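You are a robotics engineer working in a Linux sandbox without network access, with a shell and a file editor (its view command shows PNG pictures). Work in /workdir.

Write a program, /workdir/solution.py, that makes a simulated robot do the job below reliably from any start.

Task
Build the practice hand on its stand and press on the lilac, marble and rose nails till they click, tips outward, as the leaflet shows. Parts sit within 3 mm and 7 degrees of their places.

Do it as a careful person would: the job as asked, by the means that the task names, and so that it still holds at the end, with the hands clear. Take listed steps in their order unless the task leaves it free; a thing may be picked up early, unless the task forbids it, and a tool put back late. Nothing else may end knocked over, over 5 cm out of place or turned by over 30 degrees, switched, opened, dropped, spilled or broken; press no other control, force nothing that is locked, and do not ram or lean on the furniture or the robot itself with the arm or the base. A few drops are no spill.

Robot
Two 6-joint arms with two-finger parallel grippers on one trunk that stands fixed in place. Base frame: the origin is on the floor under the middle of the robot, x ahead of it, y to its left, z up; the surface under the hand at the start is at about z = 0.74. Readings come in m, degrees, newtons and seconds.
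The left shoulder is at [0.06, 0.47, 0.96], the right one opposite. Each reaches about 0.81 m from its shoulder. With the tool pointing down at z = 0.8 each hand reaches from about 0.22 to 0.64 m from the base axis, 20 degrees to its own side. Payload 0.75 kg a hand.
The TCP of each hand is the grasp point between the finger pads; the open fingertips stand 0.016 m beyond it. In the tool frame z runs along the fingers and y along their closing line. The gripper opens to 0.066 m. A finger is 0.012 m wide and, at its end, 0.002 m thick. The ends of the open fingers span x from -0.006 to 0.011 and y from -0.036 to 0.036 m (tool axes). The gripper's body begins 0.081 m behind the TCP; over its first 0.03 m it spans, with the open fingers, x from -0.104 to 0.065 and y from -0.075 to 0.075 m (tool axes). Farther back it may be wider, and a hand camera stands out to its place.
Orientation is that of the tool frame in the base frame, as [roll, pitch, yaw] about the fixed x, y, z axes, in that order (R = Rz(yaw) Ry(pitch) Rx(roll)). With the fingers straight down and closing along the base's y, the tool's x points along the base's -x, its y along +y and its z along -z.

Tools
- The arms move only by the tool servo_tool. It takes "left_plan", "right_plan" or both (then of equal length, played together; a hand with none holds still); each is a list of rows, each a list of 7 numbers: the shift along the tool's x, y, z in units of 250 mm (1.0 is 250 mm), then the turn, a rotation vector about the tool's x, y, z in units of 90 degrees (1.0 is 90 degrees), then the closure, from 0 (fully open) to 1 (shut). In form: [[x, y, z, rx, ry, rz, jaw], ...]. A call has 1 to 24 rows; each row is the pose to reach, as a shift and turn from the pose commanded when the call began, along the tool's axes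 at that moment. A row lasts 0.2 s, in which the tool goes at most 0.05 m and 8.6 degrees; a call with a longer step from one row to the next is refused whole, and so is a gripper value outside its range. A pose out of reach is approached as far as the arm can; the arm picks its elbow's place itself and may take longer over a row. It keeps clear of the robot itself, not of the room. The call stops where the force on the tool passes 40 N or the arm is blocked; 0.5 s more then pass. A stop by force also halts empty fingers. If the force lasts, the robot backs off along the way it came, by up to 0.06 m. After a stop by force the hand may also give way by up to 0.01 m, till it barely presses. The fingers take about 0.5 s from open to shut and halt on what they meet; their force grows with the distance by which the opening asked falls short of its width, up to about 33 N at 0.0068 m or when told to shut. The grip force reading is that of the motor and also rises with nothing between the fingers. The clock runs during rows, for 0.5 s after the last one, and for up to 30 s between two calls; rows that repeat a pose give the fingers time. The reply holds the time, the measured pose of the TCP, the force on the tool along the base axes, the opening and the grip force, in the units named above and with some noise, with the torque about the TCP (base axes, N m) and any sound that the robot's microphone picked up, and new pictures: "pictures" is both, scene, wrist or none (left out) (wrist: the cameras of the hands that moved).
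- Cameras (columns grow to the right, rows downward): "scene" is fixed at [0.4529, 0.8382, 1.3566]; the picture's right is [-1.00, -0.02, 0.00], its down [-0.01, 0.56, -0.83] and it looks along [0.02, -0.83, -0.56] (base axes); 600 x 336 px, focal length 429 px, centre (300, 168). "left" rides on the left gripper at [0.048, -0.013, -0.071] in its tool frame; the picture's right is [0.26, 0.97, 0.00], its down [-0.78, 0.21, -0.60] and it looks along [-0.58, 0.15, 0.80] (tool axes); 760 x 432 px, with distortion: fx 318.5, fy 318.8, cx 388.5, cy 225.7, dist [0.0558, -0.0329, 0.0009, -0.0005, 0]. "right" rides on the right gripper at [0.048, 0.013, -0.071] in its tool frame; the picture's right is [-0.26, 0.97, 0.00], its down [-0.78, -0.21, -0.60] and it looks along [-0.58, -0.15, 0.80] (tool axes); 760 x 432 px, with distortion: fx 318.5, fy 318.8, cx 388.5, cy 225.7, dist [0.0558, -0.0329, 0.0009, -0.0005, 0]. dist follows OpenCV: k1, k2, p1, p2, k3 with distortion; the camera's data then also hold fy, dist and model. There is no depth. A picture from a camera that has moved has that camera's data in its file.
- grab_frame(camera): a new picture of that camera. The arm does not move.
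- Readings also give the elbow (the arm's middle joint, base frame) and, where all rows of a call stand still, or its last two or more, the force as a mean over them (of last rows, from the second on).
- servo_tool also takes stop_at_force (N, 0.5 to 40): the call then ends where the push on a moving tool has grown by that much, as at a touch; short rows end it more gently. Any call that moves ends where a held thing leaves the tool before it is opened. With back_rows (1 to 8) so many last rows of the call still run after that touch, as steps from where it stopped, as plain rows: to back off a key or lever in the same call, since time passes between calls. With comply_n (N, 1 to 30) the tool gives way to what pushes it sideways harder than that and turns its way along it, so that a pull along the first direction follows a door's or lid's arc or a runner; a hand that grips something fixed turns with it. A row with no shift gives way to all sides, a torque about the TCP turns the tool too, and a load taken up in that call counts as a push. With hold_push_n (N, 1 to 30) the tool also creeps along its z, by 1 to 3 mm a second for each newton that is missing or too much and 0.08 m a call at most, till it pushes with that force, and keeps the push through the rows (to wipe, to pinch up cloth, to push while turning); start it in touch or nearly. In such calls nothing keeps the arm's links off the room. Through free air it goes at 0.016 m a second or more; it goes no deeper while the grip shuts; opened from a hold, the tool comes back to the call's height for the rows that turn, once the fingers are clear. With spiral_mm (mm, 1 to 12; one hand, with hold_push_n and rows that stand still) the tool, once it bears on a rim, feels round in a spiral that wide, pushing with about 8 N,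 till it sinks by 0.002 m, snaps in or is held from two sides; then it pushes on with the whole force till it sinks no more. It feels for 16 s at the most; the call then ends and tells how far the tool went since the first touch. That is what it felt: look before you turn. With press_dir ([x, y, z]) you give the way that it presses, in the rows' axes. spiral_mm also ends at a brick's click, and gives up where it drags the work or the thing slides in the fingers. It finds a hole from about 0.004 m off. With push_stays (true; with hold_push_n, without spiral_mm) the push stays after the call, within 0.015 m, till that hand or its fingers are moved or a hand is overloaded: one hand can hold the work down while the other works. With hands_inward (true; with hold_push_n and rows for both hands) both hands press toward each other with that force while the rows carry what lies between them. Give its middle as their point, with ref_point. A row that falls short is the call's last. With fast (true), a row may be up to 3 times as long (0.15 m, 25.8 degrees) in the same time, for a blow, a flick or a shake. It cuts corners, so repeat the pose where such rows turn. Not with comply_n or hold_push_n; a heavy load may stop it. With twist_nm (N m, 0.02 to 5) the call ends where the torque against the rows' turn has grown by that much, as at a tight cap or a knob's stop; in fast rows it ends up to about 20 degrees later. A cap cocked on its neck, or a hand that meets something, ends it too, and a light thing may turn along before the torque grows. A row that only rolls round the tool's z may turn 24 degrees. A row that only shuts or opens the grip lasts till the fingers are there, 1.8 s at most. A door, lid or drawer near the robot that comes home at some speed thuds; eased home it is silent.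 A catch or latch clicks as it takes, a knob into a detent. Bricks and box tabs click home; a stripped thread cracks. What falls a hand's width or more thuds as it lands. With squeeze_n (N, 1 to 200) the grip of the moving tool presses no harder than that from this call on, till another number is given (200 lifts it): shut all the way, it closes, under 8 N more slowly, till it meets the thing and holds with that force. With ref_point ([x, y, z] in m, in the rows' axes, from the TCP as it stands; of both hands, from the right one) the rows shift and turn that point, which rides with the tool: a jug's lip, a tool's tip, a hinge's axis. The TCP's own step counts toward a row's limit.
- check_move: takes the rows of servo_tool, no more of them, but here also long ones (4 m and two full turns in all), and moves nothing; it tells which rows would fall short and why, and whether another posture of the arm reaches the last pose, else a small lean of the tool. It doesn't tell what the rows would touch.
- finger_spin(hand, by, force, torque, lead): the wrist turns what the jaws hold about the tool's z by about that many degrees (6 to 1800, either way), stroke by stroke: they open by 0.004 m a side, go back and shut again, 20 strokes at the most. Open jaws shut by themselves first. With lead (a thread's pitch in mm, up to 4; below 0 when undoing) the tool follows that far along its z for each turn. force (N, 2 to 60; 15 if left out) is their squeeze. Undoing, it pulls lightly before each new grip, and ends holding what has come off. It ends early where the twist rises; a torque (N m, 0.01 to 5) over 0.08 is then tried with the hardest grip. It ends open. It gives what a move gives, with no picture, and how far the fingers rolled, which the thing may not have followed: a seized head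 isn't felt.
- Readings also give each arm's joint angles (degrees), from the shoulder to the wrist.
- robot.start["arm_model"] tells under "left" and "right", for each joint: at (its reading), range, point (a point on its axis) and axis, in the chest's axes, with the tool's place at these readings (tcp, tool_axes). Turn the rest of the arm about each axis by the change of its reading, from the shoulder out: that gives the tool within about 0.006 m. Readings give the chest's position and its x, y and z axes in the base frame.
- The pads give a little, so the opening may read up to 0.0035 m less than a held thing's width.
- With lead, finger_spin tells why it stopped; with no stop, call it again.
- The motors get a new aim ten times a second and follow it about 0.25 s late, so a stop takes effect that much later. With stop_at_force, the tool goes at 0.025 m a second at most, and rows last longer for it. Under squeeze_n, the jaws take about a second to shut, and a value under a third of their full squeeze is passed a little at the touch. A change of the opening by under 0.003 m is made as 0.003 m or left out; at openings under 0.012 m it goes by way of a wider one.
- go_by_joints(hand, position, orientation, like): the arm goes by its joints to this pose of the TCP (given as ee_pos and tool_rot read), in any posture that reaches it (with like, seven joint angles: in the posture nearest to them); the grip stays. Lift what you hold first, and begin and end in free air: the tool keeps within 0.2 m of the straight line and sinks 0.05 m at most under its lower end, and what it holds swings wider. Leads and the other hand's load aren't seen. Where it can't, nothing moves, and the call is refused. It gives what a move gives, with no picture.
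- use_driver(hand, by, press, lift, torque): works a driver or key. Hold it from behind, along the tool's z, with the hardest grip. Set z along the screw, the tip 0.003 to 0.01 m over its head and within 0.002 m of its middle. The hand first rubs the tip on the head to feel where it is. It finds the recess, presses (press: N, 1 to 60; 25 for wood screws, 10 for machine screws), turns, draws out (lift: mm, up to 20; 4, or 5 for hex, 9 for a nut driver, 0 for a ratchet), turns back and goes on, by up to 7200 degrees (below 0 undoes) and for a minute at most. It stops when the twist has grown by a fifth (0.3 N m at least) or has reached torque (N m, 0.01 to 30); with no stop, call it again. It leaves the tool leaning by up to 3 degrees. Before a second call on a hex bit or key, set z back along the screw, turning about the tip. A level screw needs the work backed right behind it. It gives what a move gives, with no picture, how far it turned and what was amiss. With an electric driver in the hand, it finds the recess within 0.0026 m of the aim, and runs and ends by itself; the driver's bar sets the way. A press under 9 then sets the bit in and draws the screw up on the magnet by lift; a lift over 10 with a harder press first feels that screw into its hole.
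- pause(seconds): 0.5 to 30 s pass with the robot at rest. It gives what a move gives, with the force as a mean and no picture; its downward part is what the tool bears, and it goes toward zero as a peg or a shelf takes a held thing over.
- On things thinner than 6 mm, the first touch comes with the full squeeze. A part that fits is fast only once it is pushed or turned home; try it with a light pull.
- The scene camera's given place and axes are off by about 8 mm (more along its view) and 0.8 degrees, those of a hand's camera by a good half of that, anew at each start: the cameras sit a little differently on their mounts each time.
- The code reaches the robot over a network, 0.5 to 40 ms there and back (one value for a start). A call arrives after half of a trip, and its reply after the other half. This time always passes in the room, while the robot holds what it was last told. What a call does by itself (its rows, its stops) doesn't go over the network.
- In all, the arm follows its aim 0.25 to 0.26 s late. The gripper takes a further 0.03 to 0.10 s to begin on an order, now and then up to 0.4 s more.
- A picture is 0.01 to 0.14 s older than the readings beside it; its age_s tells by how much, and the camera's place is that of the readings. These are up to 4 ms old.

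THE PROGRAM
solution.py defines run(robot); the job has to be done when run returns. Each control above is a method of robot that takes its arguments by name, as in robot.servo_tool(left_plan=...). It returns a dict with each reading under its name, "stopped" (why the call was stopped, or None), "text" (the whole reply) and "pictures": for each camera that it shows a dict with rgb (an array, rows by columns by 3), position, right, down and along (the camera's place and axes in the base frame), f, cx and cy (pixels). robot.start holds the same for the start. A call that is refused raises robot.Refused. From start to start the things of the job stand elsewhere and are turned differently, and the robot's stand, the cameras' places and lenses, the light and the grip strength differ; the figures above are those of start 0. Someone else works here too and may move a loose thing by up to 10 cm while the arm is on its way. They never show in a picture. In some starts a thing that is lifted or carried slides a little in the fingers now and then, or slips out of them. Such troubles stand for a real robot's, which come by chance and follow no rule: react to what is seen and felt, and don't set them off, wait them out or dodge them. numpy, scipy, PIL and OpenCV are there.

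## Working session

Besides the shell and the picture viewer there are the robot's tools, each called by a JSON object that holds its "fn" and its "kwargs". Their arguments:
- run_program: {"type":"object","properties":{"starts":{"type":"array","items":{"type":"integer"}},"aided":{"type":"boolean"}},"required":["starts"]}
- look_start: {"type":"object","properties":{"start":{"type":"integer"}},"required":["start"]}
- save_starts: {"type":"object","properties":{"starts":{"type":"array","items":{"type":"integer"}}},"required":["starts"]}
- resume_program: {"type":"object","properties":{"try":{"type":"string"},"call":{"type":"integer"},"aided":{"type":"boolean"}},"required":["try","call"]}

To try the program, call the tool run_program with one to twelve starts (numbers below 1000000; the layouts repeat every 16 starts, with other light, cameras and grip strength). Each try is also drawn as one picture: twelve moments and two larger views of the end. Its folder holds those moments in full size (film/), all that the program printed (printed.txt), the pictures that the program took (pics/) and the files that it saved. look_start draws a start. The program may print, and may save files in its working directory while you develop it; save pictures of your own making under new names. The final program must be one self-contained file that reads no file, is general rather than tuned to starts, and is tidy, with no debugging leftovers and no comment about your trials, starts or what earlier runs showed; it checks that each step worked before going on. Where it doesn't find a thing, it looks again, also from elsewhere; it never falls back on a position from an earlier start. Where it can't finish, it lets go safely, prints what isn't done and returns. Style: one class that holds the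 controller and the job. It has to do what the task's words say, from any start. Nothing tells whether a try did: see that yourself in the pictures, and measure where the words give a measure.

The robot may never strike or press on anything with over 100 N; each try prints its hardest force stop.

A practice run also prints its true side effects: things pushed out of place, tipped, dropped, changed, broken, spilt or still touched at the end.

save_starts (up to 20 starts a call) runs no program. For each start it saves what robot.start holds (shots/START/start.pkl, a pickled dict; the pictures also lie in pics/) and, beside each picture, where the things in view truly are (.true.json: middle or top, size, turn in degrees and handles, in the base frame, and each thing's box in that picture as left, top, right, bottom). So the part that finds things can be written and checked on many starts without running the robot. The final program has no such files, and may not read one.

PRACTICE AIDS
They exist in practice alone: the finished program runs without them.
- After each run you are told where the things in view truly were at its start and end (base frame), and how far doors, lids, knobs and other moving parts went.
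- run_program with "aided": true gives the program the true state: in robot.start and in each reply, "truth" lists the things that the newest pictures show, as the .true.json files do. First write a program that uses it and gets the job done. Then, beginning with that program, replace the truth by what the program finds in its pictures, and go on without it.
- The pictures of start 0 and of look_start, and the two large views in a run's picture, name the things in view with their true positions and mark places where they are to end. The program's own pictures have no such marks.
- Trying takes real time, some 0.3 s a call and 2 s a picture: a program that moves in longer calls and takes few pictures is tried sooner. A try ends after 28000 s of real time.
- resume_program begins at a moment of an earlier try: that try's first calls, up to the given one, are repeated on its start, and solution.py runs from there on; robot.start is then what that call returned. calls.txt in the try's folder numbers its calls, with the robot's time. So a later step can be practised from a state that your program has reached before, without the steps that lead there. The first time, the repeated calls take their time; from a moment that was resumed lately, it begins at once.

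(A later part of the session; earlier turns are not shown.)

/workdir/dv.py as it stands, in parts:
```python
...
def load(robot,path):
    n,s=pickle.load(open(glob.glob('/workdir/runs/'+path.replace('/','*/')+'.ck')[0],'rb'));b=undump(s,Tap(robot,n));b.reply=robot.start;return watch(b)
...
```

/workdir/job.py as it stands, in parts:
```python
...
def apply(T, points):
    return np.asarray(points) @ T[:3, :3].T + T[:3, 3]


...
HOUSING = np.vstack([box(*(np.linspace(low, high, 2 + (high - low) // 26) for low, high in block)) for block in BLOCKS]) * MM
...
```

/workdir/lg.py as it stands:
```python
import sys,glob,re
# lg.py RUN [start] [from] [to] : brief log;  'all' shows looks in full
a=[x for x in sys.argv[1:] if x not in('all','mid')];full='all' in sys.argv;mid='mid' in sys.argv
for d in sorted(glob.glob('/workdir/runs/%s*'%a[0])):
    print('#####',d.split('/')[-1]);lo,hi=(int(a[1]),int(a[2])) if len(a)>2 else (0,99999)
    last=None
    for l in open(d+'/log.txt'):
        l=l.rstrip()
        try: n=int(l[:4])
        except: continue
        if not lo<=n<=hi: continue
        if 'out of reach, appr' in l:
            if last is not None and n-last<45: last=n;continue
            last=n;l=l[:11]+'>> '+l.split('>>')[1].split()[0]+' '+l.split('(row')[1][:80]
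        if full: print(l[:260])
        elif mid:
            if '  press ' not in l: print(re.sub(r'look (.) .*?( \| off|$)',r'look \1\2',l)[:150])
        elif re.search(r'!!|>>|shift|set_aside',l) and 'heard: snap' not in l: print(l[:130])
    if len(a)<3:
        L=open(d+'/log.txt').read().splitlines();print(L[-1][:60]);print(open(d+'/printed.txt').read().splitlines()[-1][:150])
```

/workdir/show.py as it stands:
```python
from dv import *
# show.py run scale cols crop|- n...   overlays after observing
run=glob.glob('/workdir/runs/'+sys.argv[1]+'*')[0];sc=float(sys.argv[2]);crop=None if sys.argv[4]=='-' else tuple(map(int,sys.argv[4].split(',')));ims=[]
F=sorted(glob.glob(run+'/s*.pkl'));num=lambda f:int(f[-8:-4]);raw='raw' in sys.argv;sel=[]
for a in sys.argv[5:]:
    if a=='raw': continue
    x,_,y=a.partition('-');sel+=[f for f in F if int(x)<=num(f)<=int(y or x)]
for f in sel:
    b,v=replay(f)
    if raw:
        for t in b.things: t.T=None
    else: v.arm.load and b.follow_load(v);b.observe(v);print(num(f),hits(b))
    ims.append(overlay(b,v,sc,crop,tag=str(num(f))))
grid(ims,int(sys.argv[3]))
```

```bash
cd /workdir && cat > an48.py <<'P'
from dv import *
from scipy.optimize import least_squares
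B,free=pickle.load(open('bodyB.pkl','rb'))
def clear(T,p,S):
    P=apply(T,S[:,:3]);d=np.c_[P[:,0]-p[0],P[:,2]-p[1]];return (norm(np.maximum(d,0),axis=1)+np.minimum(d.max(1),0)-S[:,3]).min()
# box corners with one rounding
def pts(v):
    a=[(v[0],s*v[1],z,0) for s in(1,-1) for z in(v[2],v[3])]+[(v[4],s*v[5],v[6],0) for s in(1,-1)]+[(x,s*v[7],v[8],0) for s in(1,-1) for x in(v[9],v[10])]+[(0,0,-.2,v[11]),(0,0,-.15,v[11])]
    return np.array(a)
v0=np.array([-108,26,-96,-142,66,27,-84,75,-85,-20,30,36])*1e-3
f=lambda p:np.r_[[clear(T,p,pts(p[2:])) for T in B],[min(clear(T,p,pts(p[2:])),0) for T in free],(p[2:]-v0)*.1]
r=least_squares(f,np.r_[.176,.836,v0],loss='soft_l1',f_scale=.002);print(r.x*1e3,np.percentile(r.fun[:len(B)]*1e3,[0,5,25,50,75,95,100]))
sel=[T for T in B if T[0,3]>.265 and T[2,3]<.83];print(len(sel))
for X in(.18,.185,.19,.195,.2):
  for Z in(.84,.845,.85,.855):
    def c(T): P=apply(T,HOUSING);return np.maximum(P[:,0]-X,P[:,2]-Z).min()*1e3
    print(X,Z,np.percentile([c(T) for T in sel],[0,10,50,90,100]),end=' | ')
  print()
P
python3 an48.py; python3 lg.py 039_start16 335 392 mid
```

```text
[ 195.5  853.3  -92.8   11.5 -108.8 -137.3   40.6   16.9  -86.4   59.3  -54.    -6.8   11.4   15.2] [-15.6  -8.8  -1.8  -0.1   3.5  13.8  21.2]
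51
0.18 0.84 [-13.   -9.4  -4.9  -0.3   8.5] | 0.18 0.845 [-15.2 -13.   -8.   -1.7   3.5] | 0.18 0.85 [-20.2 -15.6 -10.   -2.6  -1.5] | 0.18 0.855 [-25.2 -20.3 -13.2  -4.1  -1.7] | 
0.185 0.84 [-17.2 -11.8  -6.3  -1.    8.5] | 0.185 0.845 [-18.  -14.4  -9.9  -5.3   3.5] | 0.185 0.85 [-20.2 -18.  -13.   -6.7  -1.5] | 0.185 0.855 [-25.2 -20.6 -15.   -7.6  -6.5] | 
0.19 0.84 [-20.8 -15.3  -9.4  -3.1   8.5] | 0.19 0.845 [-22.2 -16.8 -11.3  -6.    3.5] | 0.19 0.85 [-23.  -19.4 -14.9 -10.3  -1.5] | 0.19 0.855 [-25.2 -23.  -18.  -11.7  -6.5] | 
0.195 0.84 [-25.8 -16.8 -10.2  -3.9   8.5] | 0.195 0.845 [-25.8 -20.3 -14.4  -8.1   3.5] | 0.195 0.85 [-27.2 -21.8 -16.3 -11.   -1.5] | 0.195 0.855 [-28.  -24.4 -19.9 -15.3  -6.5] | 
0.2 0.84 [-30.8 -19.3 -12.3  -4.4   8.5] | 0.2 0.845 [-30.8 -21.8 -15.2  -8.9   3.5] | 0.2 0.85 [-30.8 -25.3 -19.4 -13.1  -1.5] | 0.2 0.855 [-32.2 -26.8 -21.3 -16.   -6.5] | 
##### 039_start16
 344  914s   aligned  | off [-1.1  0.2  3.7 -1.6 -0.7 -1.5]
 344  914s let_go
 348  922s   look r | off [-1.1  0.2  1.5 -0.  -0.  -1.5]
 348  922s press_on
 348  922s hold_palm
 351  930s   look l | off [-1.1  0.2  1.5 -0.  -0.  -1.5]
 364  966s   look r | off [-1.1  0.2  1.5  0.  -0.  -1.5]
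 372  998s >> right  3: the arm would meet the robot's body; short by 0.005 m and 1.0 degrees)
 390 1036s   !! in press_on the middle nail did not click
 390 1036s recover
 391 1037s review
```

```bash
cd /workdir && python3 lg.py 039_start16 322 376 all | cut -c1-150 | grep -v look; cat an36.py; python3 an36.py 039_start16 361 373 | cut -c1-200;  python3 show.py 039_start16 1.0 2 - 348 351 364 392
```

```text
##### 039_start16
 325  852s   width 12.5 [ 0.   0.  -0.9  1.  -0.1 -0.1]
 325  852s present
 344  914s   aligned  | off [-1.1  0.2  3.7 -1.6 -0.7 -1.5]
 344  914s let_go
 348  922s press_on
 348  922s hold_palm
 355  936s   press l [0.  0.4 0.9] [-2.1  3.5 -0.3]
 356  940s   press l [-0.3  0.6  0.7] [-0.6  0.4  3.6]
 357  944s   press l [-0.3  0.6  0.8] [-0.6  0.2  7.1]
 358  947s   press l [-0.2  0.6  0.6] [ 4.2 -3.1 13.3]
 359  951s   press l [0.  0.5 0.5] [ 2.7 -2.3 21.8]
 360  954s   press l [-0.1  0.5  0.4] [ 0.3  0.8 24.7]
 367  979s   press r [-0.7 -1.9 -2.4] [ 1.6  1.3 -0.1]
 368  982s   press r [-3.7 -2.2 -8.3] [0.6 2.8 3. ]
 369  986s   press r [ -6.7  -1.4 -15.5] [-2.2 -4.3  3.6]
 370  991s   press r [ -6.7  -1.1 -17.8] [-2.5 -2.4  4.1]
 371  996s   press r [ -4.3 -13.  -40.4] [0.8 3.4 0.5]
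 372  998s >> right  3: the arm would meet the robot's body; short by 0.005 m and 1.0 degrees)
 372  998s   press r [ -3.1 -12.6 -40.9] [-1.  -3.6  3.9]
 373 1000s   press r [ -3.  -12.5 -41. ] [-0.3 -3.6  3.5]
 374 1001s   press r [ -3.  -12.5 -41.1] [-0.8 -2.4  4.1]
 375 1003s   press r [ -2.9 -12.5 -41.1] [-0.5 -3.1  4.8]
 376 1004s   press r [ -2.9 -12.5 -41.2] [-0.6 -2.3  3. ]
from dv import *
F=forces(sys.argv[1]);a,z=map(int,sys.argv[2:4]);b=HandBuilder(Bag(start=pickle.load(open('shots/15/start.pkl','rb'))))
for c in F:
    if a<=c.n<=z:
        arm=getattr(b,c.arm);T0=b.chain(arm,c.q0)[0];T=b.chain(arm,c.q)[0];A0=b.chain(arm,c.a0)[0];A=b.chain(arm,c.aims[-1])[0]
        print(c.n,c.arm[0],'/'.join(c.who[-4:-1])[-26:].ljust(26),'cmd',(A[:3,3]-A0[:3,3])*1e3,'got',(T[:3,3]-T0[:3,3])*1e3,'F',np.array(c.f),'tip z %.1f'%((c.tool@TIP)[2,3]*1e3),'STOP' if c.stopped else '')
361 r <lambda>/install/press_on  cmd [0. 0. 0.] got [-0.  -0.1 -0. ] F [ 0.5  3.2 -2.1] tip z 789.2 
362 r <lambda>/install/press_on  cmd [0. 0. 0.] got [ 0.  -0.1 -0. ] F [ 0.3  2.1 -0.5] tip z 789.2 
363 r install/press_on/move      cmd [-14.1  12.4   6.5] got [-12.5  12.5   6.3] F [-0.6 -3.7 -0.6] tip z 795.6 
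364 r install/press_on/look      cmd [0. 0. 0.] got [0.1 0.  0.1] F [-0.3 -3.9  0.8] tip z 795.7 
365 r install/press_on/settle    cmd [ 0.1  0.6 -4.9] got [ 0.   2.2 -4.3] F [-0.3 -2.9 -0.1] tip z 791.4 
366 r install/press_on/settle    cmd [ 0.4 -1.5 -1.3] got [ 0.8 -2.  -1.5] F [ 0.1 -2.8  0.3] tip z 789.8 
367 r install/press_on/bear_down cmd [-2.6 -2.4 -8.1] got [-1.5 -1.6 -2.9] F [ 1.6  1.3 -0.1] tip z 786.9 
368 r install/press_on/bear_down cmd [-1.9 -1.7 -7.9] got [-3.  -0.2 -5.9] F [0.6 2.8 3. ] tip z 781.0 
369 r install/press_on/bear_down cmd [-0.3 -1.7 -7.9] got [-2.9  0.9 -7.1] F [-2.2 -4.3  3.6] tip z 773.8 
370 r install/press_on/bear_down cmd [ 1.1 -2.2 -7.8] got [ 0.   0.2 -2.3] F [-2.5 -2.4  4.1] tip z 771.5 
371 r install/press_on/bear_down cmd [ -1.   -5.3 -15.4] got [  2.7 -11.2 -22.3] F [0.8 3.4 0.5] tip z 748.9 
372 r install/press_on/bear_down cmd [-0.1  3.2 -7.6] got [ 1.1  0.3 -0.5] F [-1.  -3.6  3.9] tip z 748.4 
373 r install/press_on/bear_down cmd [-0.8  3.  -7.6] got [ 0.1  0.1 -0.1] F [-0.3 -3.6  3.5] tip z 748.3 
348 stan:0.60/0.2 crad:0.65/0.6 palm:0.40/0.4 long:0.04/0.4 marb:0.00/0.9 medi:0.67/0.4 medi:0.72/0.5 shor:0.75/0.4 thum:0.76/0.5
351 stan:0.58/0.2 crad:0.49/0.5 palm:0.80/0.5 long:0.02/0.7 marb:0.00/0.9 medi:0.81/0.5 medi:0.83/0.8 shor:0.86/0.6 thum:0.68/0.1
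364 stan:0.78/0.2 crad:0.64/0.6 palm:0.43/0.2 long:0.05/0.5 marb:0.00/1.0 medi:0.62/0.5 medi:0.68/0.5 shor:0.65/0.7 thum:0.77/0.3
```

View /workdir/v/a.png

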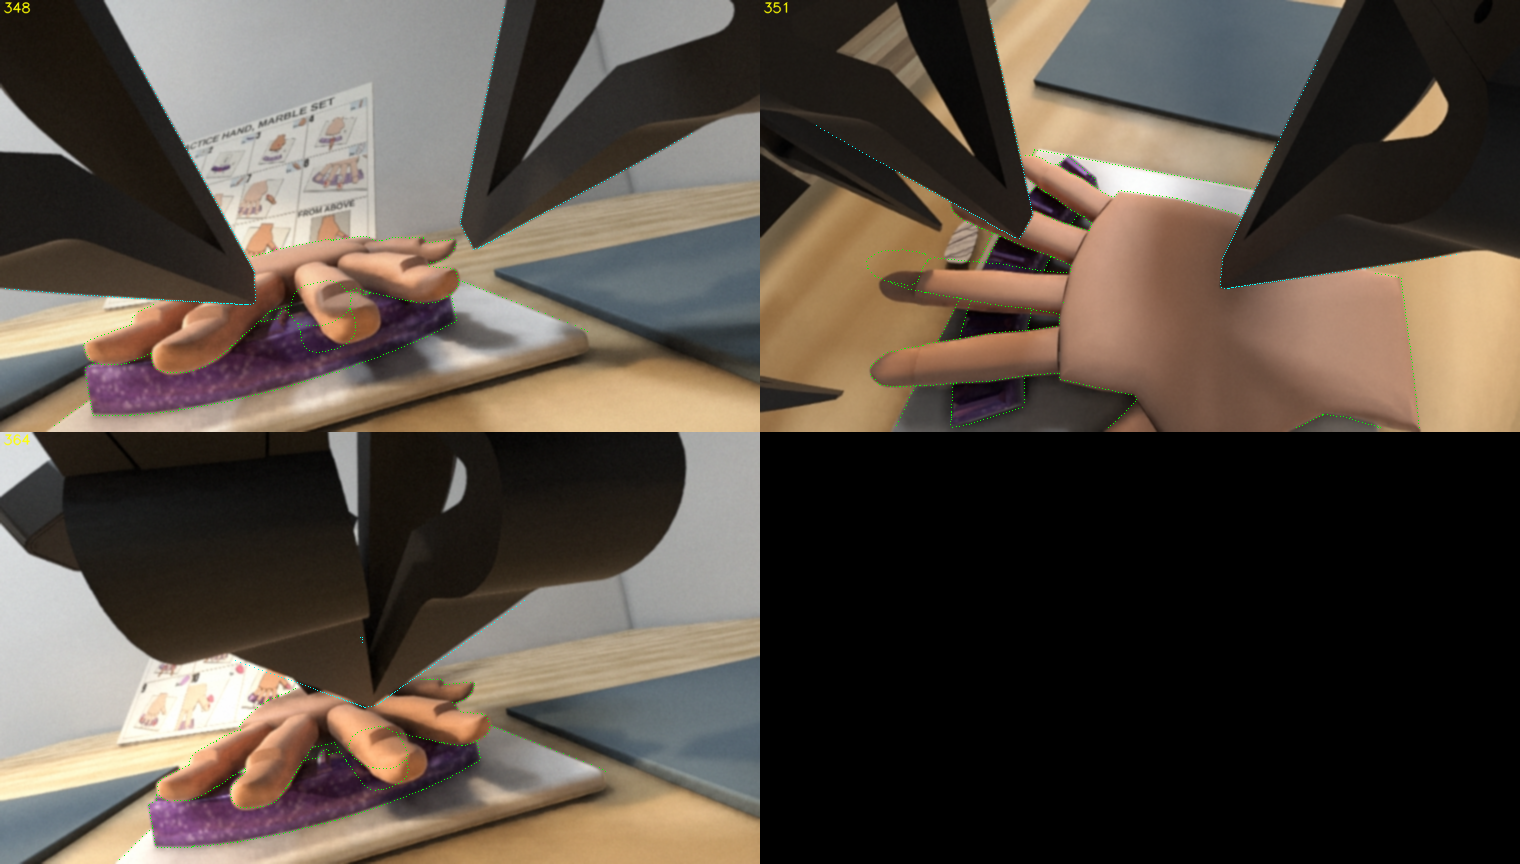

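```bash
cd /workdir && python3 lg.py 039_start16 305 352 all | cut -c1-260; python3 lg.py 039_start16 90 130 all | cut -c1-200;  python3 show.py 039_start16 1.0 2 - 325-343
```

```text
##### 039_start16
 306  822s   look r crad:0.19/0.2 palm:0.64/0.2 long:0.51/0.1 medi:0.60/0.3 thum:0.71/0.4  | off [-0.   0.5  0.4 -0.1  0.1  0. ]
 306  822s let_go
 310  831s   look r stan:0.32/0.1 crad:0.28/0.1 palm:0.72/0.6 long:0.58/0.4 medi:0.48/0.5 medi:0.72/0.3 shor:0.48/0.2 thum:0.61/0.7  | off [-0.1 -0.2 -1.  -1.1  0.6  0. ]
 310  831s == DONE thumb [-0.1 -0.2 -0.1 -0.   0.2  0.1]
 310  831s == middle nail failures 0
 310  831s grasp marble nail right cost 2 lean 24 at [ 324.1 -209.6  758. ]
 313  839s   look r marb:0.75/1.0 marb:0.61/1.0 lila:0.81/1.0 lila:0.79/0.6 rose:0.78/1.0
 315  842s   look r marb:0.78/1.0 lila:0.85/1.0 lila:0.85/0.7 rose:0.86/1.0
 325  852s   width 12.5 [ 0.   0.  -0.9  1.  -0.1 -0.1]
 325  852s present
 327  856s   look r lila:0.85/1.0 lila:0.81/1.0 rose:0.86/1.0 marb:0.82/0.6
 329  865s   look r stan:0.46/0.3 crad:0.40/0.4 palm:0.65/0.2 long:0.31/0.4 medi:0.56/0.5 medi:0.67/0.4 shor:0.73/0.5 marb:0.02/0.1 marb:0.47/0.4  | off [  3.2   4.6  23.2 -22.3  -0.3  -0.1]
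 331  873s   look r stan:0.54/0.3 crad:0.64/0.5 palm:0.47/0.1 long:0.21/0.4 medi:0.70/0.4 medi:0.85/0.3 shor:0.56/0.5 marb:0.56/0.6  | off [ -0.4  -2.2   7.6 -13.1   0.5   0.1]
 344  914s   aligned  | off [-1.1  0.2  3.7 -1.6 -0.7 -1.5]
 344  914s let_go
 348  922s   look r stan:0.60/0.2 crad:0.65/0.6 palm:0.40/0.4 long:0.04/0.4 marb:0.00/0.9 medi:0.67/0.4 medi:0.72/0.5 shor:0.75/0.4 thum:0.76/0.5  | off [-1.1  0.2  1.5 -0.  -0.  -1.5]
 348  922s press_on
 348  922s hold_palm
 351  930s   look l stan:0.58/0.2 crad:0.49/0.5 palm:0.80/0.5 long:0.02/0.7 marb:0.00/0.9 medi:0.81/0.5 medi:0.83/0.8 shor:0.86/0.6 thum:0.68/0.1  | off [-1.1  0.2  1.5 -0.  -0.  -1.5]
##### 039_start16
  90  219s   aligned  | off [ 0.5 -0.3  8.6 -0.1 -0.1  0.4]
  92  225s   look l stan:0.64/0.4 palm:0.75/0.3  | off [ 0.5 -0.6  5.4 -0.4 -0.   0.3]
  94  232s   look l stan:0.65/0.4 palm:0.75/0.3  | off [ 0.8 -0.3  0.5 -0.4 -0.1 -0.3]
  94  232s let_go
  97  238s   look l stan:0.70/0.4 crad:0.57/0.2 palm:0.83/1.0  | off [-0.1 -0.4  0.3 -1.  -0.  -0.6]
  97  238s == DONE palm [-0.1 -0.3  0.3 -0.7  0.  -0.6]
  97  238s == middle finger failures 0
  97  241s grasp long finger right cost 2 lean 24 at [467.9 -88.5 753.9]
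 101  254s   look r crad:0.75/0.2 palm:0.68/0.1 long:0.84/1.0 medi:0.48/0.6 medi:0.80/0.7 shor:0.77/0.5 thum:0.79/1.1 rose:0.87/0.3
 103  260s   look r long:0.80/0.8 medi:0.76/0.8 shor:0.69/0.8 thum:0.78/0.9
 110  268s   width 15.5 [ 0.   0.2  1.1  2.3 -0.1 -0.1]
 110  268s present
 112  274s   look r palm:0.57/0.0 medi:0.76/0.9 shor:0.71/0.9 thum:0.80/0.6 long:0.83/0.7
 114  284s   look r stan:0.51/0.2 crad:0.65/0.5 palm:0.68/0.2 medi:0.71/0.5 shor:0.83/0.1 thum:0.69/1.0 long:0.72/0.6  | off [  0.5 -28.5  17.7   0.2  -0.6   0.6]
 116  292s   look r stan:0.51/0.2 crad:0.61/0.5 palm:0.52/0.2 thum:0.65/0.5 long:0.65/0.6  | off [ -1.1 -21.5   2.5  -0.1   0.3   0. ]
 117  296s   aligned  | off [  1.  -20.3   0.4  -1.2   0.    1.9]
 118  299s   aligned  | off [ -0.2 -13.4   0.7  -0.2  -0.2  -0.2]
 120  307s   look r stan:0.60/0.3 crad:0.59/0.6 palm:0.55/0.2 thum:0.69/0.4 long:0.59/0.5  | off [ 0.3 -7.9  1.1  0.5 -0.1 -0.1]
 122  317s   look r stan:0.64/0.3 crad:0.59/0.7 palm:0.56/0.2 thum:0.63/0.4 long:0.64/0.5  | off [-0.2 -0.6  0.4 -0.8  0.  -0. ]
 122  317s let_go
 126  328s   look r stan:0.74/0.5 crad:0.69/0.9 palm:0.72/0.8 long:0.63/0.5 medi:0.68/0.2 thum:0.70/0.8  | off [-0.4 -0.8 -0.2 -0.7  0.2 -0.3]
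 126  328s == DONE middle finger [-0.3 -0.6  0.  -0.1  0.1 -0.3]
 126  328s == index finger failures 0
 126  334s grasp medium finger right cost 1 lean 16 at [ 467.9 -169.   753.9]
 128  344s   look r medi:0.62/1.1 medi:0.82/1.0 shor:0.80/1.1 thum:0.76/1.0
 130  349s   look r medi:0.61/0.4 medi:0.86/0.9 shor:0.78/1.0 thum:0.78/0.9
327 lila:0.85/1.0 lila:0.81/1.0 rose:0.86/1.0 marb:0.82/0.6
329 stan:0.46/0.3 crad:0.40/0.4 palm:0.65/0.2 long:0.31/0.4 medi:0.56/0.5 medi:0.67/0.4 shor:0.73/0.5 marb:0.02/0.1 marb:0.47/0.4
331 stan:0.54/0.3 crad:0.64/0.5 palm:0.47/0.1 long:0.21/0.4 medi:0.70/0.4 medi:0.85/0.3 shor:0.56/0.5 marb:0.56/0.6
```

View /workdir/v/a.png

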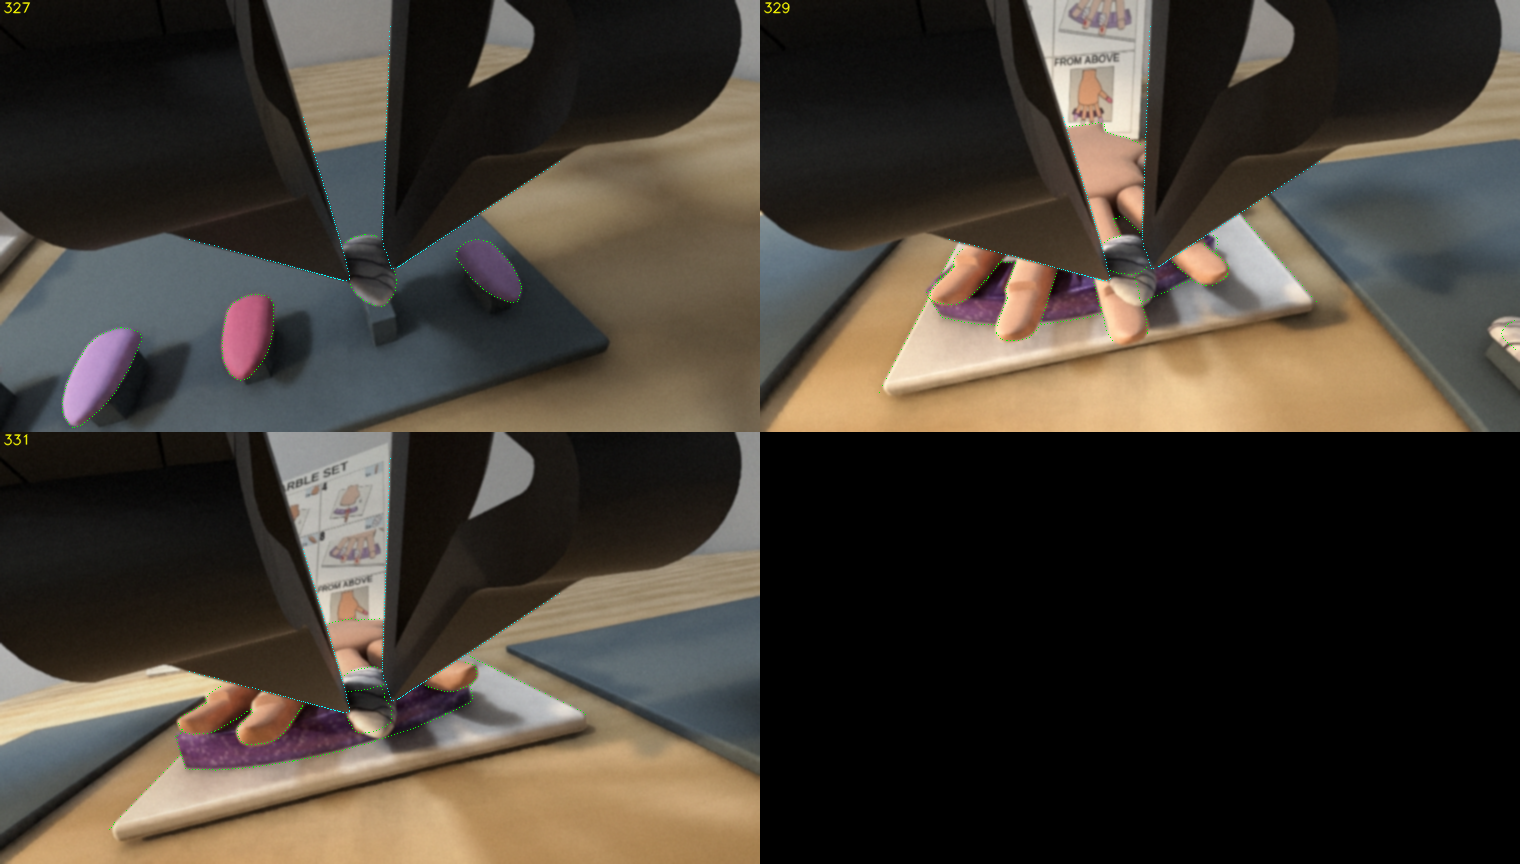

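```bash
cd /workdir && python3 lg.py 039_start34 128 146 all | cut -c1-200; python3 lg.py 039_start22 84 130 all | cut -c1-170;  python3 show.py 039_start34 2.5 2 230,40,530,240 130-146
```

```text
##### 039_start34
 128  289s   look l stan:0.83/0.5 crad:0.57/0.1 palm:0.83/0.9 thum:0.74/0.2  | off [-0.1 -0.6  0.2 -0.6  0.1 -0.3]
 128  289s == DONE palm [-0.1 -0.5  0.2 -0.5  0.1 -0.3]
 128  289s == middle finger failures 0
 128  291s grasp long finger right cost 11 lean 24 at [482.2 -52.5 748.3] relay
 134  309s   look r stan:0.80/0.1 palm:0.51/0.4 long:0.76/1.0 medi:0.76/0.2 medi:0.85/0.5 thum:0.86/0.6 marb:0.86/1.0 lila:0.88/0.6
 134  310s   !! in grasp the long finger is not where it was
 134  310s recover
 134  310s review
 138  321s   look l stan:0.88/0.6 crad:0.84/1.0 palm:0.81/0.8 long:0.75/1.1 medi:0.79/0.3 medi:0.58/0.7 shor:0.74/1.2 thum:0.72/1.1
 138  321s == middle finger failures 1
 138  330s   !! in fetch the long finger cannot be gripped as it lies
 138  330s recover
 138  330s review
 140  338s   look l stan:0.87/0.6 crad:0.84/0.9 palm:0.80/0.9 long:0.69/1.1 medi:0.81/0.2 medi:0.60/0.6 shor:0.74/1.2 thum:0.73/1.1
 140  338s == middle finger failures 2
 140  341s grasp long finger right cost 11 lean 24 at [480.7 -50.9 750.2] relay
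 144  355s   look r stan:0.83/0.2 palm:0.55/0.5 long:0.77/1.0 medi:0.77/0.3 medi:0.87/0.5 thum:0.86/0.7 marb:0.84/1.0 lila:0.88/0.6
 144  355s   !! in grasp the long finger is not where it was
 144  355s recover
 144  355s review
##### 039_start22
  85  189s   look l stan:0.65/0.2 crad:0.74/0.6 palm:0.78/0.3  | off [ 2.5  0.7  2.2  0.4 -2.   0.8]
  85  189s review
  88  195s   look l stan:0.86/1.0 crad:0.87/1.0 palm:0.83/0.5 long:0.84/0.8 medi:0.63/0.4 thum:0.73/0.9  | off [ 0.6  0.8  0.8  0.8 -0.3  0.1]
  88  195s == DONE cradle bar [ 0.4  0.4  0.4  0.1 -0.2  0. ]
  88  195s == palm failures 0
  88  195s grasp palm left cost 5 lean 32 at [483.3 232.1 745.4]
  90  199s   look l stan:0.76/0.2 palm:0.87/0.9
  92  204s   look l palm:0.87/0.7
  99  213s   !! in grasp the jaws did not close on the palm as they should
  99  213s recover
 100  214s review
 102  219s   look l stan:0.86/1.0 crad:0.87/0.9 palm:0.83/0.5 long:0.83/0.8 medi:0.65/0.5 thum:0.74/0.9
 102  219s == palm failures 1
 102  219s grasp palm left cost 5 lean 32 at [482.2 231.9 745.3]
 104  223s   look l stan:0.76/0.2 palm:0.77/0.9
 106  228s   look l palm:0.87/0.7
 114  237s   !! in grasp the jaws did not close on the palm as they should
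 114  237s recover
 115  239s review
 117  243s   look l stan:0.86/1.0 crad:0.87/0.9 palm:0.82/0.5 long:0.83/0.8 medi:0.61/0.4 thum:0.74/0.8
 117  243s == palm failures 2
 117  243s grasp palm left cost 5 lean 32 at [481.7 231.5 745.4]
 119  247s   look l stan:0.78/0.2 palm:0.88/0.9
 121  252s   look l palm:0.87/0.7
 127  259s   width 55.800000000000004 [-0.1 -0.1  0.3 -0.9  0.1  0. ]
 127  259s present
 129  263s   look l palm:0.87/0.2
134 stan:0.80/0.1 palm:0.51/0.4 long:0.76/1.0 medi:0.76/0.2 medi:0.85/0.5 thum:0.86/0.6 marb:0.86/1.0 lila:0.88/0.6
138 stan:0.88/0.6 crad:0.84/1.0 palm:0.81/0.8 long:0.75/1.1 medi:0.79/0.3 medi:0.58/0.7 shor:0.74/1.2 thum:0.72/1.1
140 stan:0.87/0.6 crad:0.84/0.9 palm:0.80/0.9 medi:0.81/0.2 medi:0.60/0.6 shor:0.74/1.2 thum:0.73/1.1
144 stan:0.83/0.2 palm:0.55/0.5 long:0.77/1.0 medi:0.77/0.3 medi:0.87/0.5 thum:0.86/0.7 marb:0.84/1.0 lila:0.88/0.6
```

View /workdir/v/a.png

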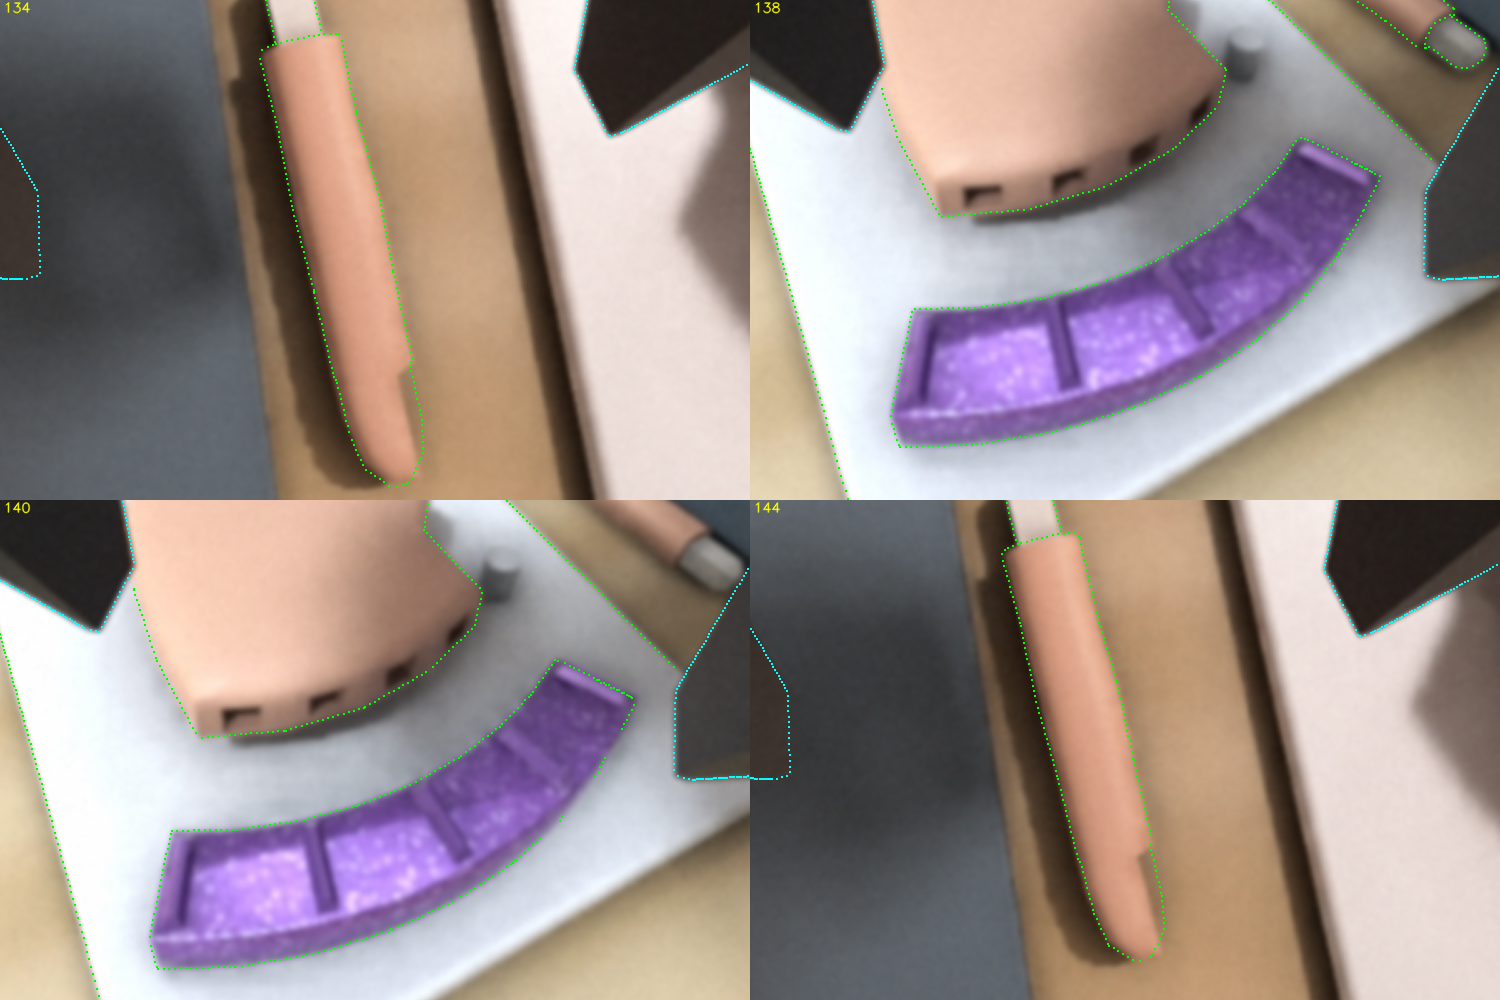

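```bash
cd /workdir && python3 lg.py 039_start44 50 92 mid | cut -c1-170; python3 lg.py 039_start44 196 206 all | cut -c1-170; python3 lg.py 039_start44 266 300 all | cut -c1-170; grep edge runs/039_start16/log.txt | cut -c200-; python3 show.py 039_start44 1 2 - 196-201 266-290
```

```text
##### 039_start44
  50  114s review
  53  120s   look l
  53  120s == cradle bar failures 0
  53  121s grasp cradle bar left cost 1 lean 15 at [344.9 157.7 745.5]
  55  126s   look l
  57  130s   look l
  64  137s   width 24.0 [ 0.  -0.  -0.3 -0.   0.   0. ]
  64  137s present
  66  141s   look l
  68  151s   look l | off [-0.7  1.7 26.4  1.  -0.6 -0.6]
  70  157s   look l | off [ 0.2 -0.2 11.6  0.2  0.1  0.2]
  70  157s   aligned  | off [ 0.2 -0.2 11.6  0.2  0.1  0.2]
  71  160s   aligned  | off [ 0.2 -0.4  7.  -0.2 -0.2 -0. ]
  73  165s   look l | off [-1.3 -1.   7.  -0.3  0.1 -0. ]
  74  169s   !! in slide_in the cradle bar did not go in
  74  169s recover
  75  172s review
  78  183s   look l
  78  183s == cradle bar failures 1
  78  183s present
  80  188s   look l
  83  199s   look l | off [-0.1  0.5 25.2  0.2 -1.  -0.3]
  85  204s   look l | off [-0.9  0.  12.6  0.2 -0.3 -0.5]
  87  209s   aligned  | off [-0.2  0.1 10.7 -0.5 -1.5  0. ]
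  89  214s   aligned  | off [-0.2  0.5  5.3  0.2  0.1  0.5]
  91  219s   look l | off [-0.4  0.1  1.1  0.2  0.6 -0.3]
##### 039_start44
 196  451s   look l stan:0.85/0.4 crad:0.77/0.6 palm:0.72/0.6 long:0.84/0.8 thum:0.82/0.3  | off [ 0.3  0.1 -0.   1.2  0.2  0.1]
 196  451s == DONE middle finger [ 0.2  0.4 -0.1  0.2  0.1  0.2]
 196  451s == index finger failures 0
 196  457s grasp medium finger right cost 13 lean 8 at [ 441.8 -221.5  749.7] relay
 201  473s   look r crad:0.64/0.5 medi:0.83/0.7 medi:0.54/0.8 shor:0.85/0.9 thum:0.85/0.6 marb:0.85/1.0 marb:0.73/1.0 lila:0.72/1.0 rose:0.78/1.0
 201  474s   !! in grasp the medium finger is not where it was
 201  474s recover
 201  474s review
 205  485s   look l stan:0.83/0.6 crad:0.77/0.9 palm:0.83/0.7 long:0.85/0.7 medi:0.61/0.3 thum:0.75/1.1
 205  485s == index finger failures 1
 205  490s grasp medium finger right cost 13 lean 0 at [ 512.9 -220.6  753.9] relay
##### 039_start44
 266  636s   look l stan:0.85/0.4 crad:0.78/0.4 palm:0.80/0.5 long:0.85/0.8 medi:0.83/0.8 thum:0.81/0.2  | off [-0.2 -0.6 -0.2  0.3  0.4  0.6]
 266  636s == DONE index finger [-0.1 -0.5 -0.   0.1  0.2  0.6]
 266  636s == ring finger failures 0
 266  639s grasp medium finger right cost 21 lean 17 at [ 443.5 -220.3  747.3] relay
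 271  654s   look r medi:0.00/1.0 shor:0.86/0.9 thum:0.78/0.9 marb:0.84/1.0 marb:0.81/1.0 lila:0.79/1.0 rose:0.86/1.0
 271  654s   !! in grasp the medium finger is not where it was
 271  654s recover
 271  654s review
 275  666s   look l stan:0.82/0.6 crad:0.75/0.8 palm:0.83/0.6 long:0.87/0.7 medi:0.86/0.7 thum:0.76/1.1
 275  666s == ring finger failures 1
 278  675s   look r stan:0.86/0.1 crad:0.69/0.4 medi:0.81/1.0 shor:0.84/1.1 thum:0.80/0.7 marb:0.88/0.9 lila:0.88/1.0 rose:0.88/0.5
 278  679s grasp medium finger right cost 12 lean 30 at [ 415.  -348.5  748.8]
 281  688s   look r medi:0.85/1.0 shor:0.86/0.9 marb:0.84/1.0 lila:0.78/1.0
 283  693s   look r medi:0.00/1.1 shor:0.82/0.8
 283  693s   !! in grasp the medium finger is not where it was
 283  693s recover
 284  695s review
 288  706s   look l stan:0.83/0.6 crad:0.76/0.7 palm:0.83/0.6 long:0.87/0.7 medi:0.87/0.7 thum:0.80/1.1
 288  706s == ring finger failures 2
 291  715s   look r marb:0.85/0.7 lila:0.87/1.0 rose:0.86/0.3
 293  722s   look r medi:0.85/1.0 shor:0.84/1.1 marb:0.83/0.6 lila:0.87/0.5 rose:0.80/0.4
 293  725s grasp medium finger right cost 12 lean 31 at [ 337.2 -357.4  747.8]
 295  732s   look r medi:0.84/1.0 shor:0.87/0.7 lila:0.77/0.6
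 297  736s   look r medi:0.80/1.0 shor:0.83/0.3
0,-0|0|t0/0  marble nail LOST  lilac  2,-119,-2|-0|t1/0  lilac  2,1,1|0|t0/0
196 stan:0.85/0.4 crad:0.77/0.6 palm:0.72/0.6 long:0.84/0.8 thum:0.82/0.3
201 crad:0.64/0.5 medi:0.83/0.7 medi:0.54/0.8 shor:0.85/0.9 thum:0.85/0.6 marb:0.85/1.0 marb:0.73/1.0 lila:0.72/1.0 rose:0.78/1.0
266 stan:0.85/0.4 crad:0.78/0.4 palm:0.80/0.5 long:0.85/0.8 medi:0.83/0.8 thum:0.81/0.2
271 medi:0.00/1.0 shor:0.86/0.9 thum:0.78/0.9 marb:0.84/1.0 marb:0.81/1.0 lila:0.79/1.0 rose:0.86/1.0
275 stan:0.82/0.6 crad:0.75/0.8 palm:0.83/0.6 long:0.87/0.7 medi:0.86/0.7 thum:0.76/1.1
278 stan:0.86/0.1 crad:0.69/0.4 shor:0.84/1.1 thum:0.80/0.7 marb:0.88/0.9 lila:0.88/1.0 rose:0.88/0.5
281 medi:0.85/1.0 shor:0.86/0.9 marb:0.84/1.0 lila:0.78/1.0
283 medi:0.00/1.1 shor:0.82/0.8
288 stan:0.83/0.6 crad:0.76/0.7 palm:0.83/0.6 long:0.87/0.7 medi:0.87/0.7 thum:0.80/1.1
```

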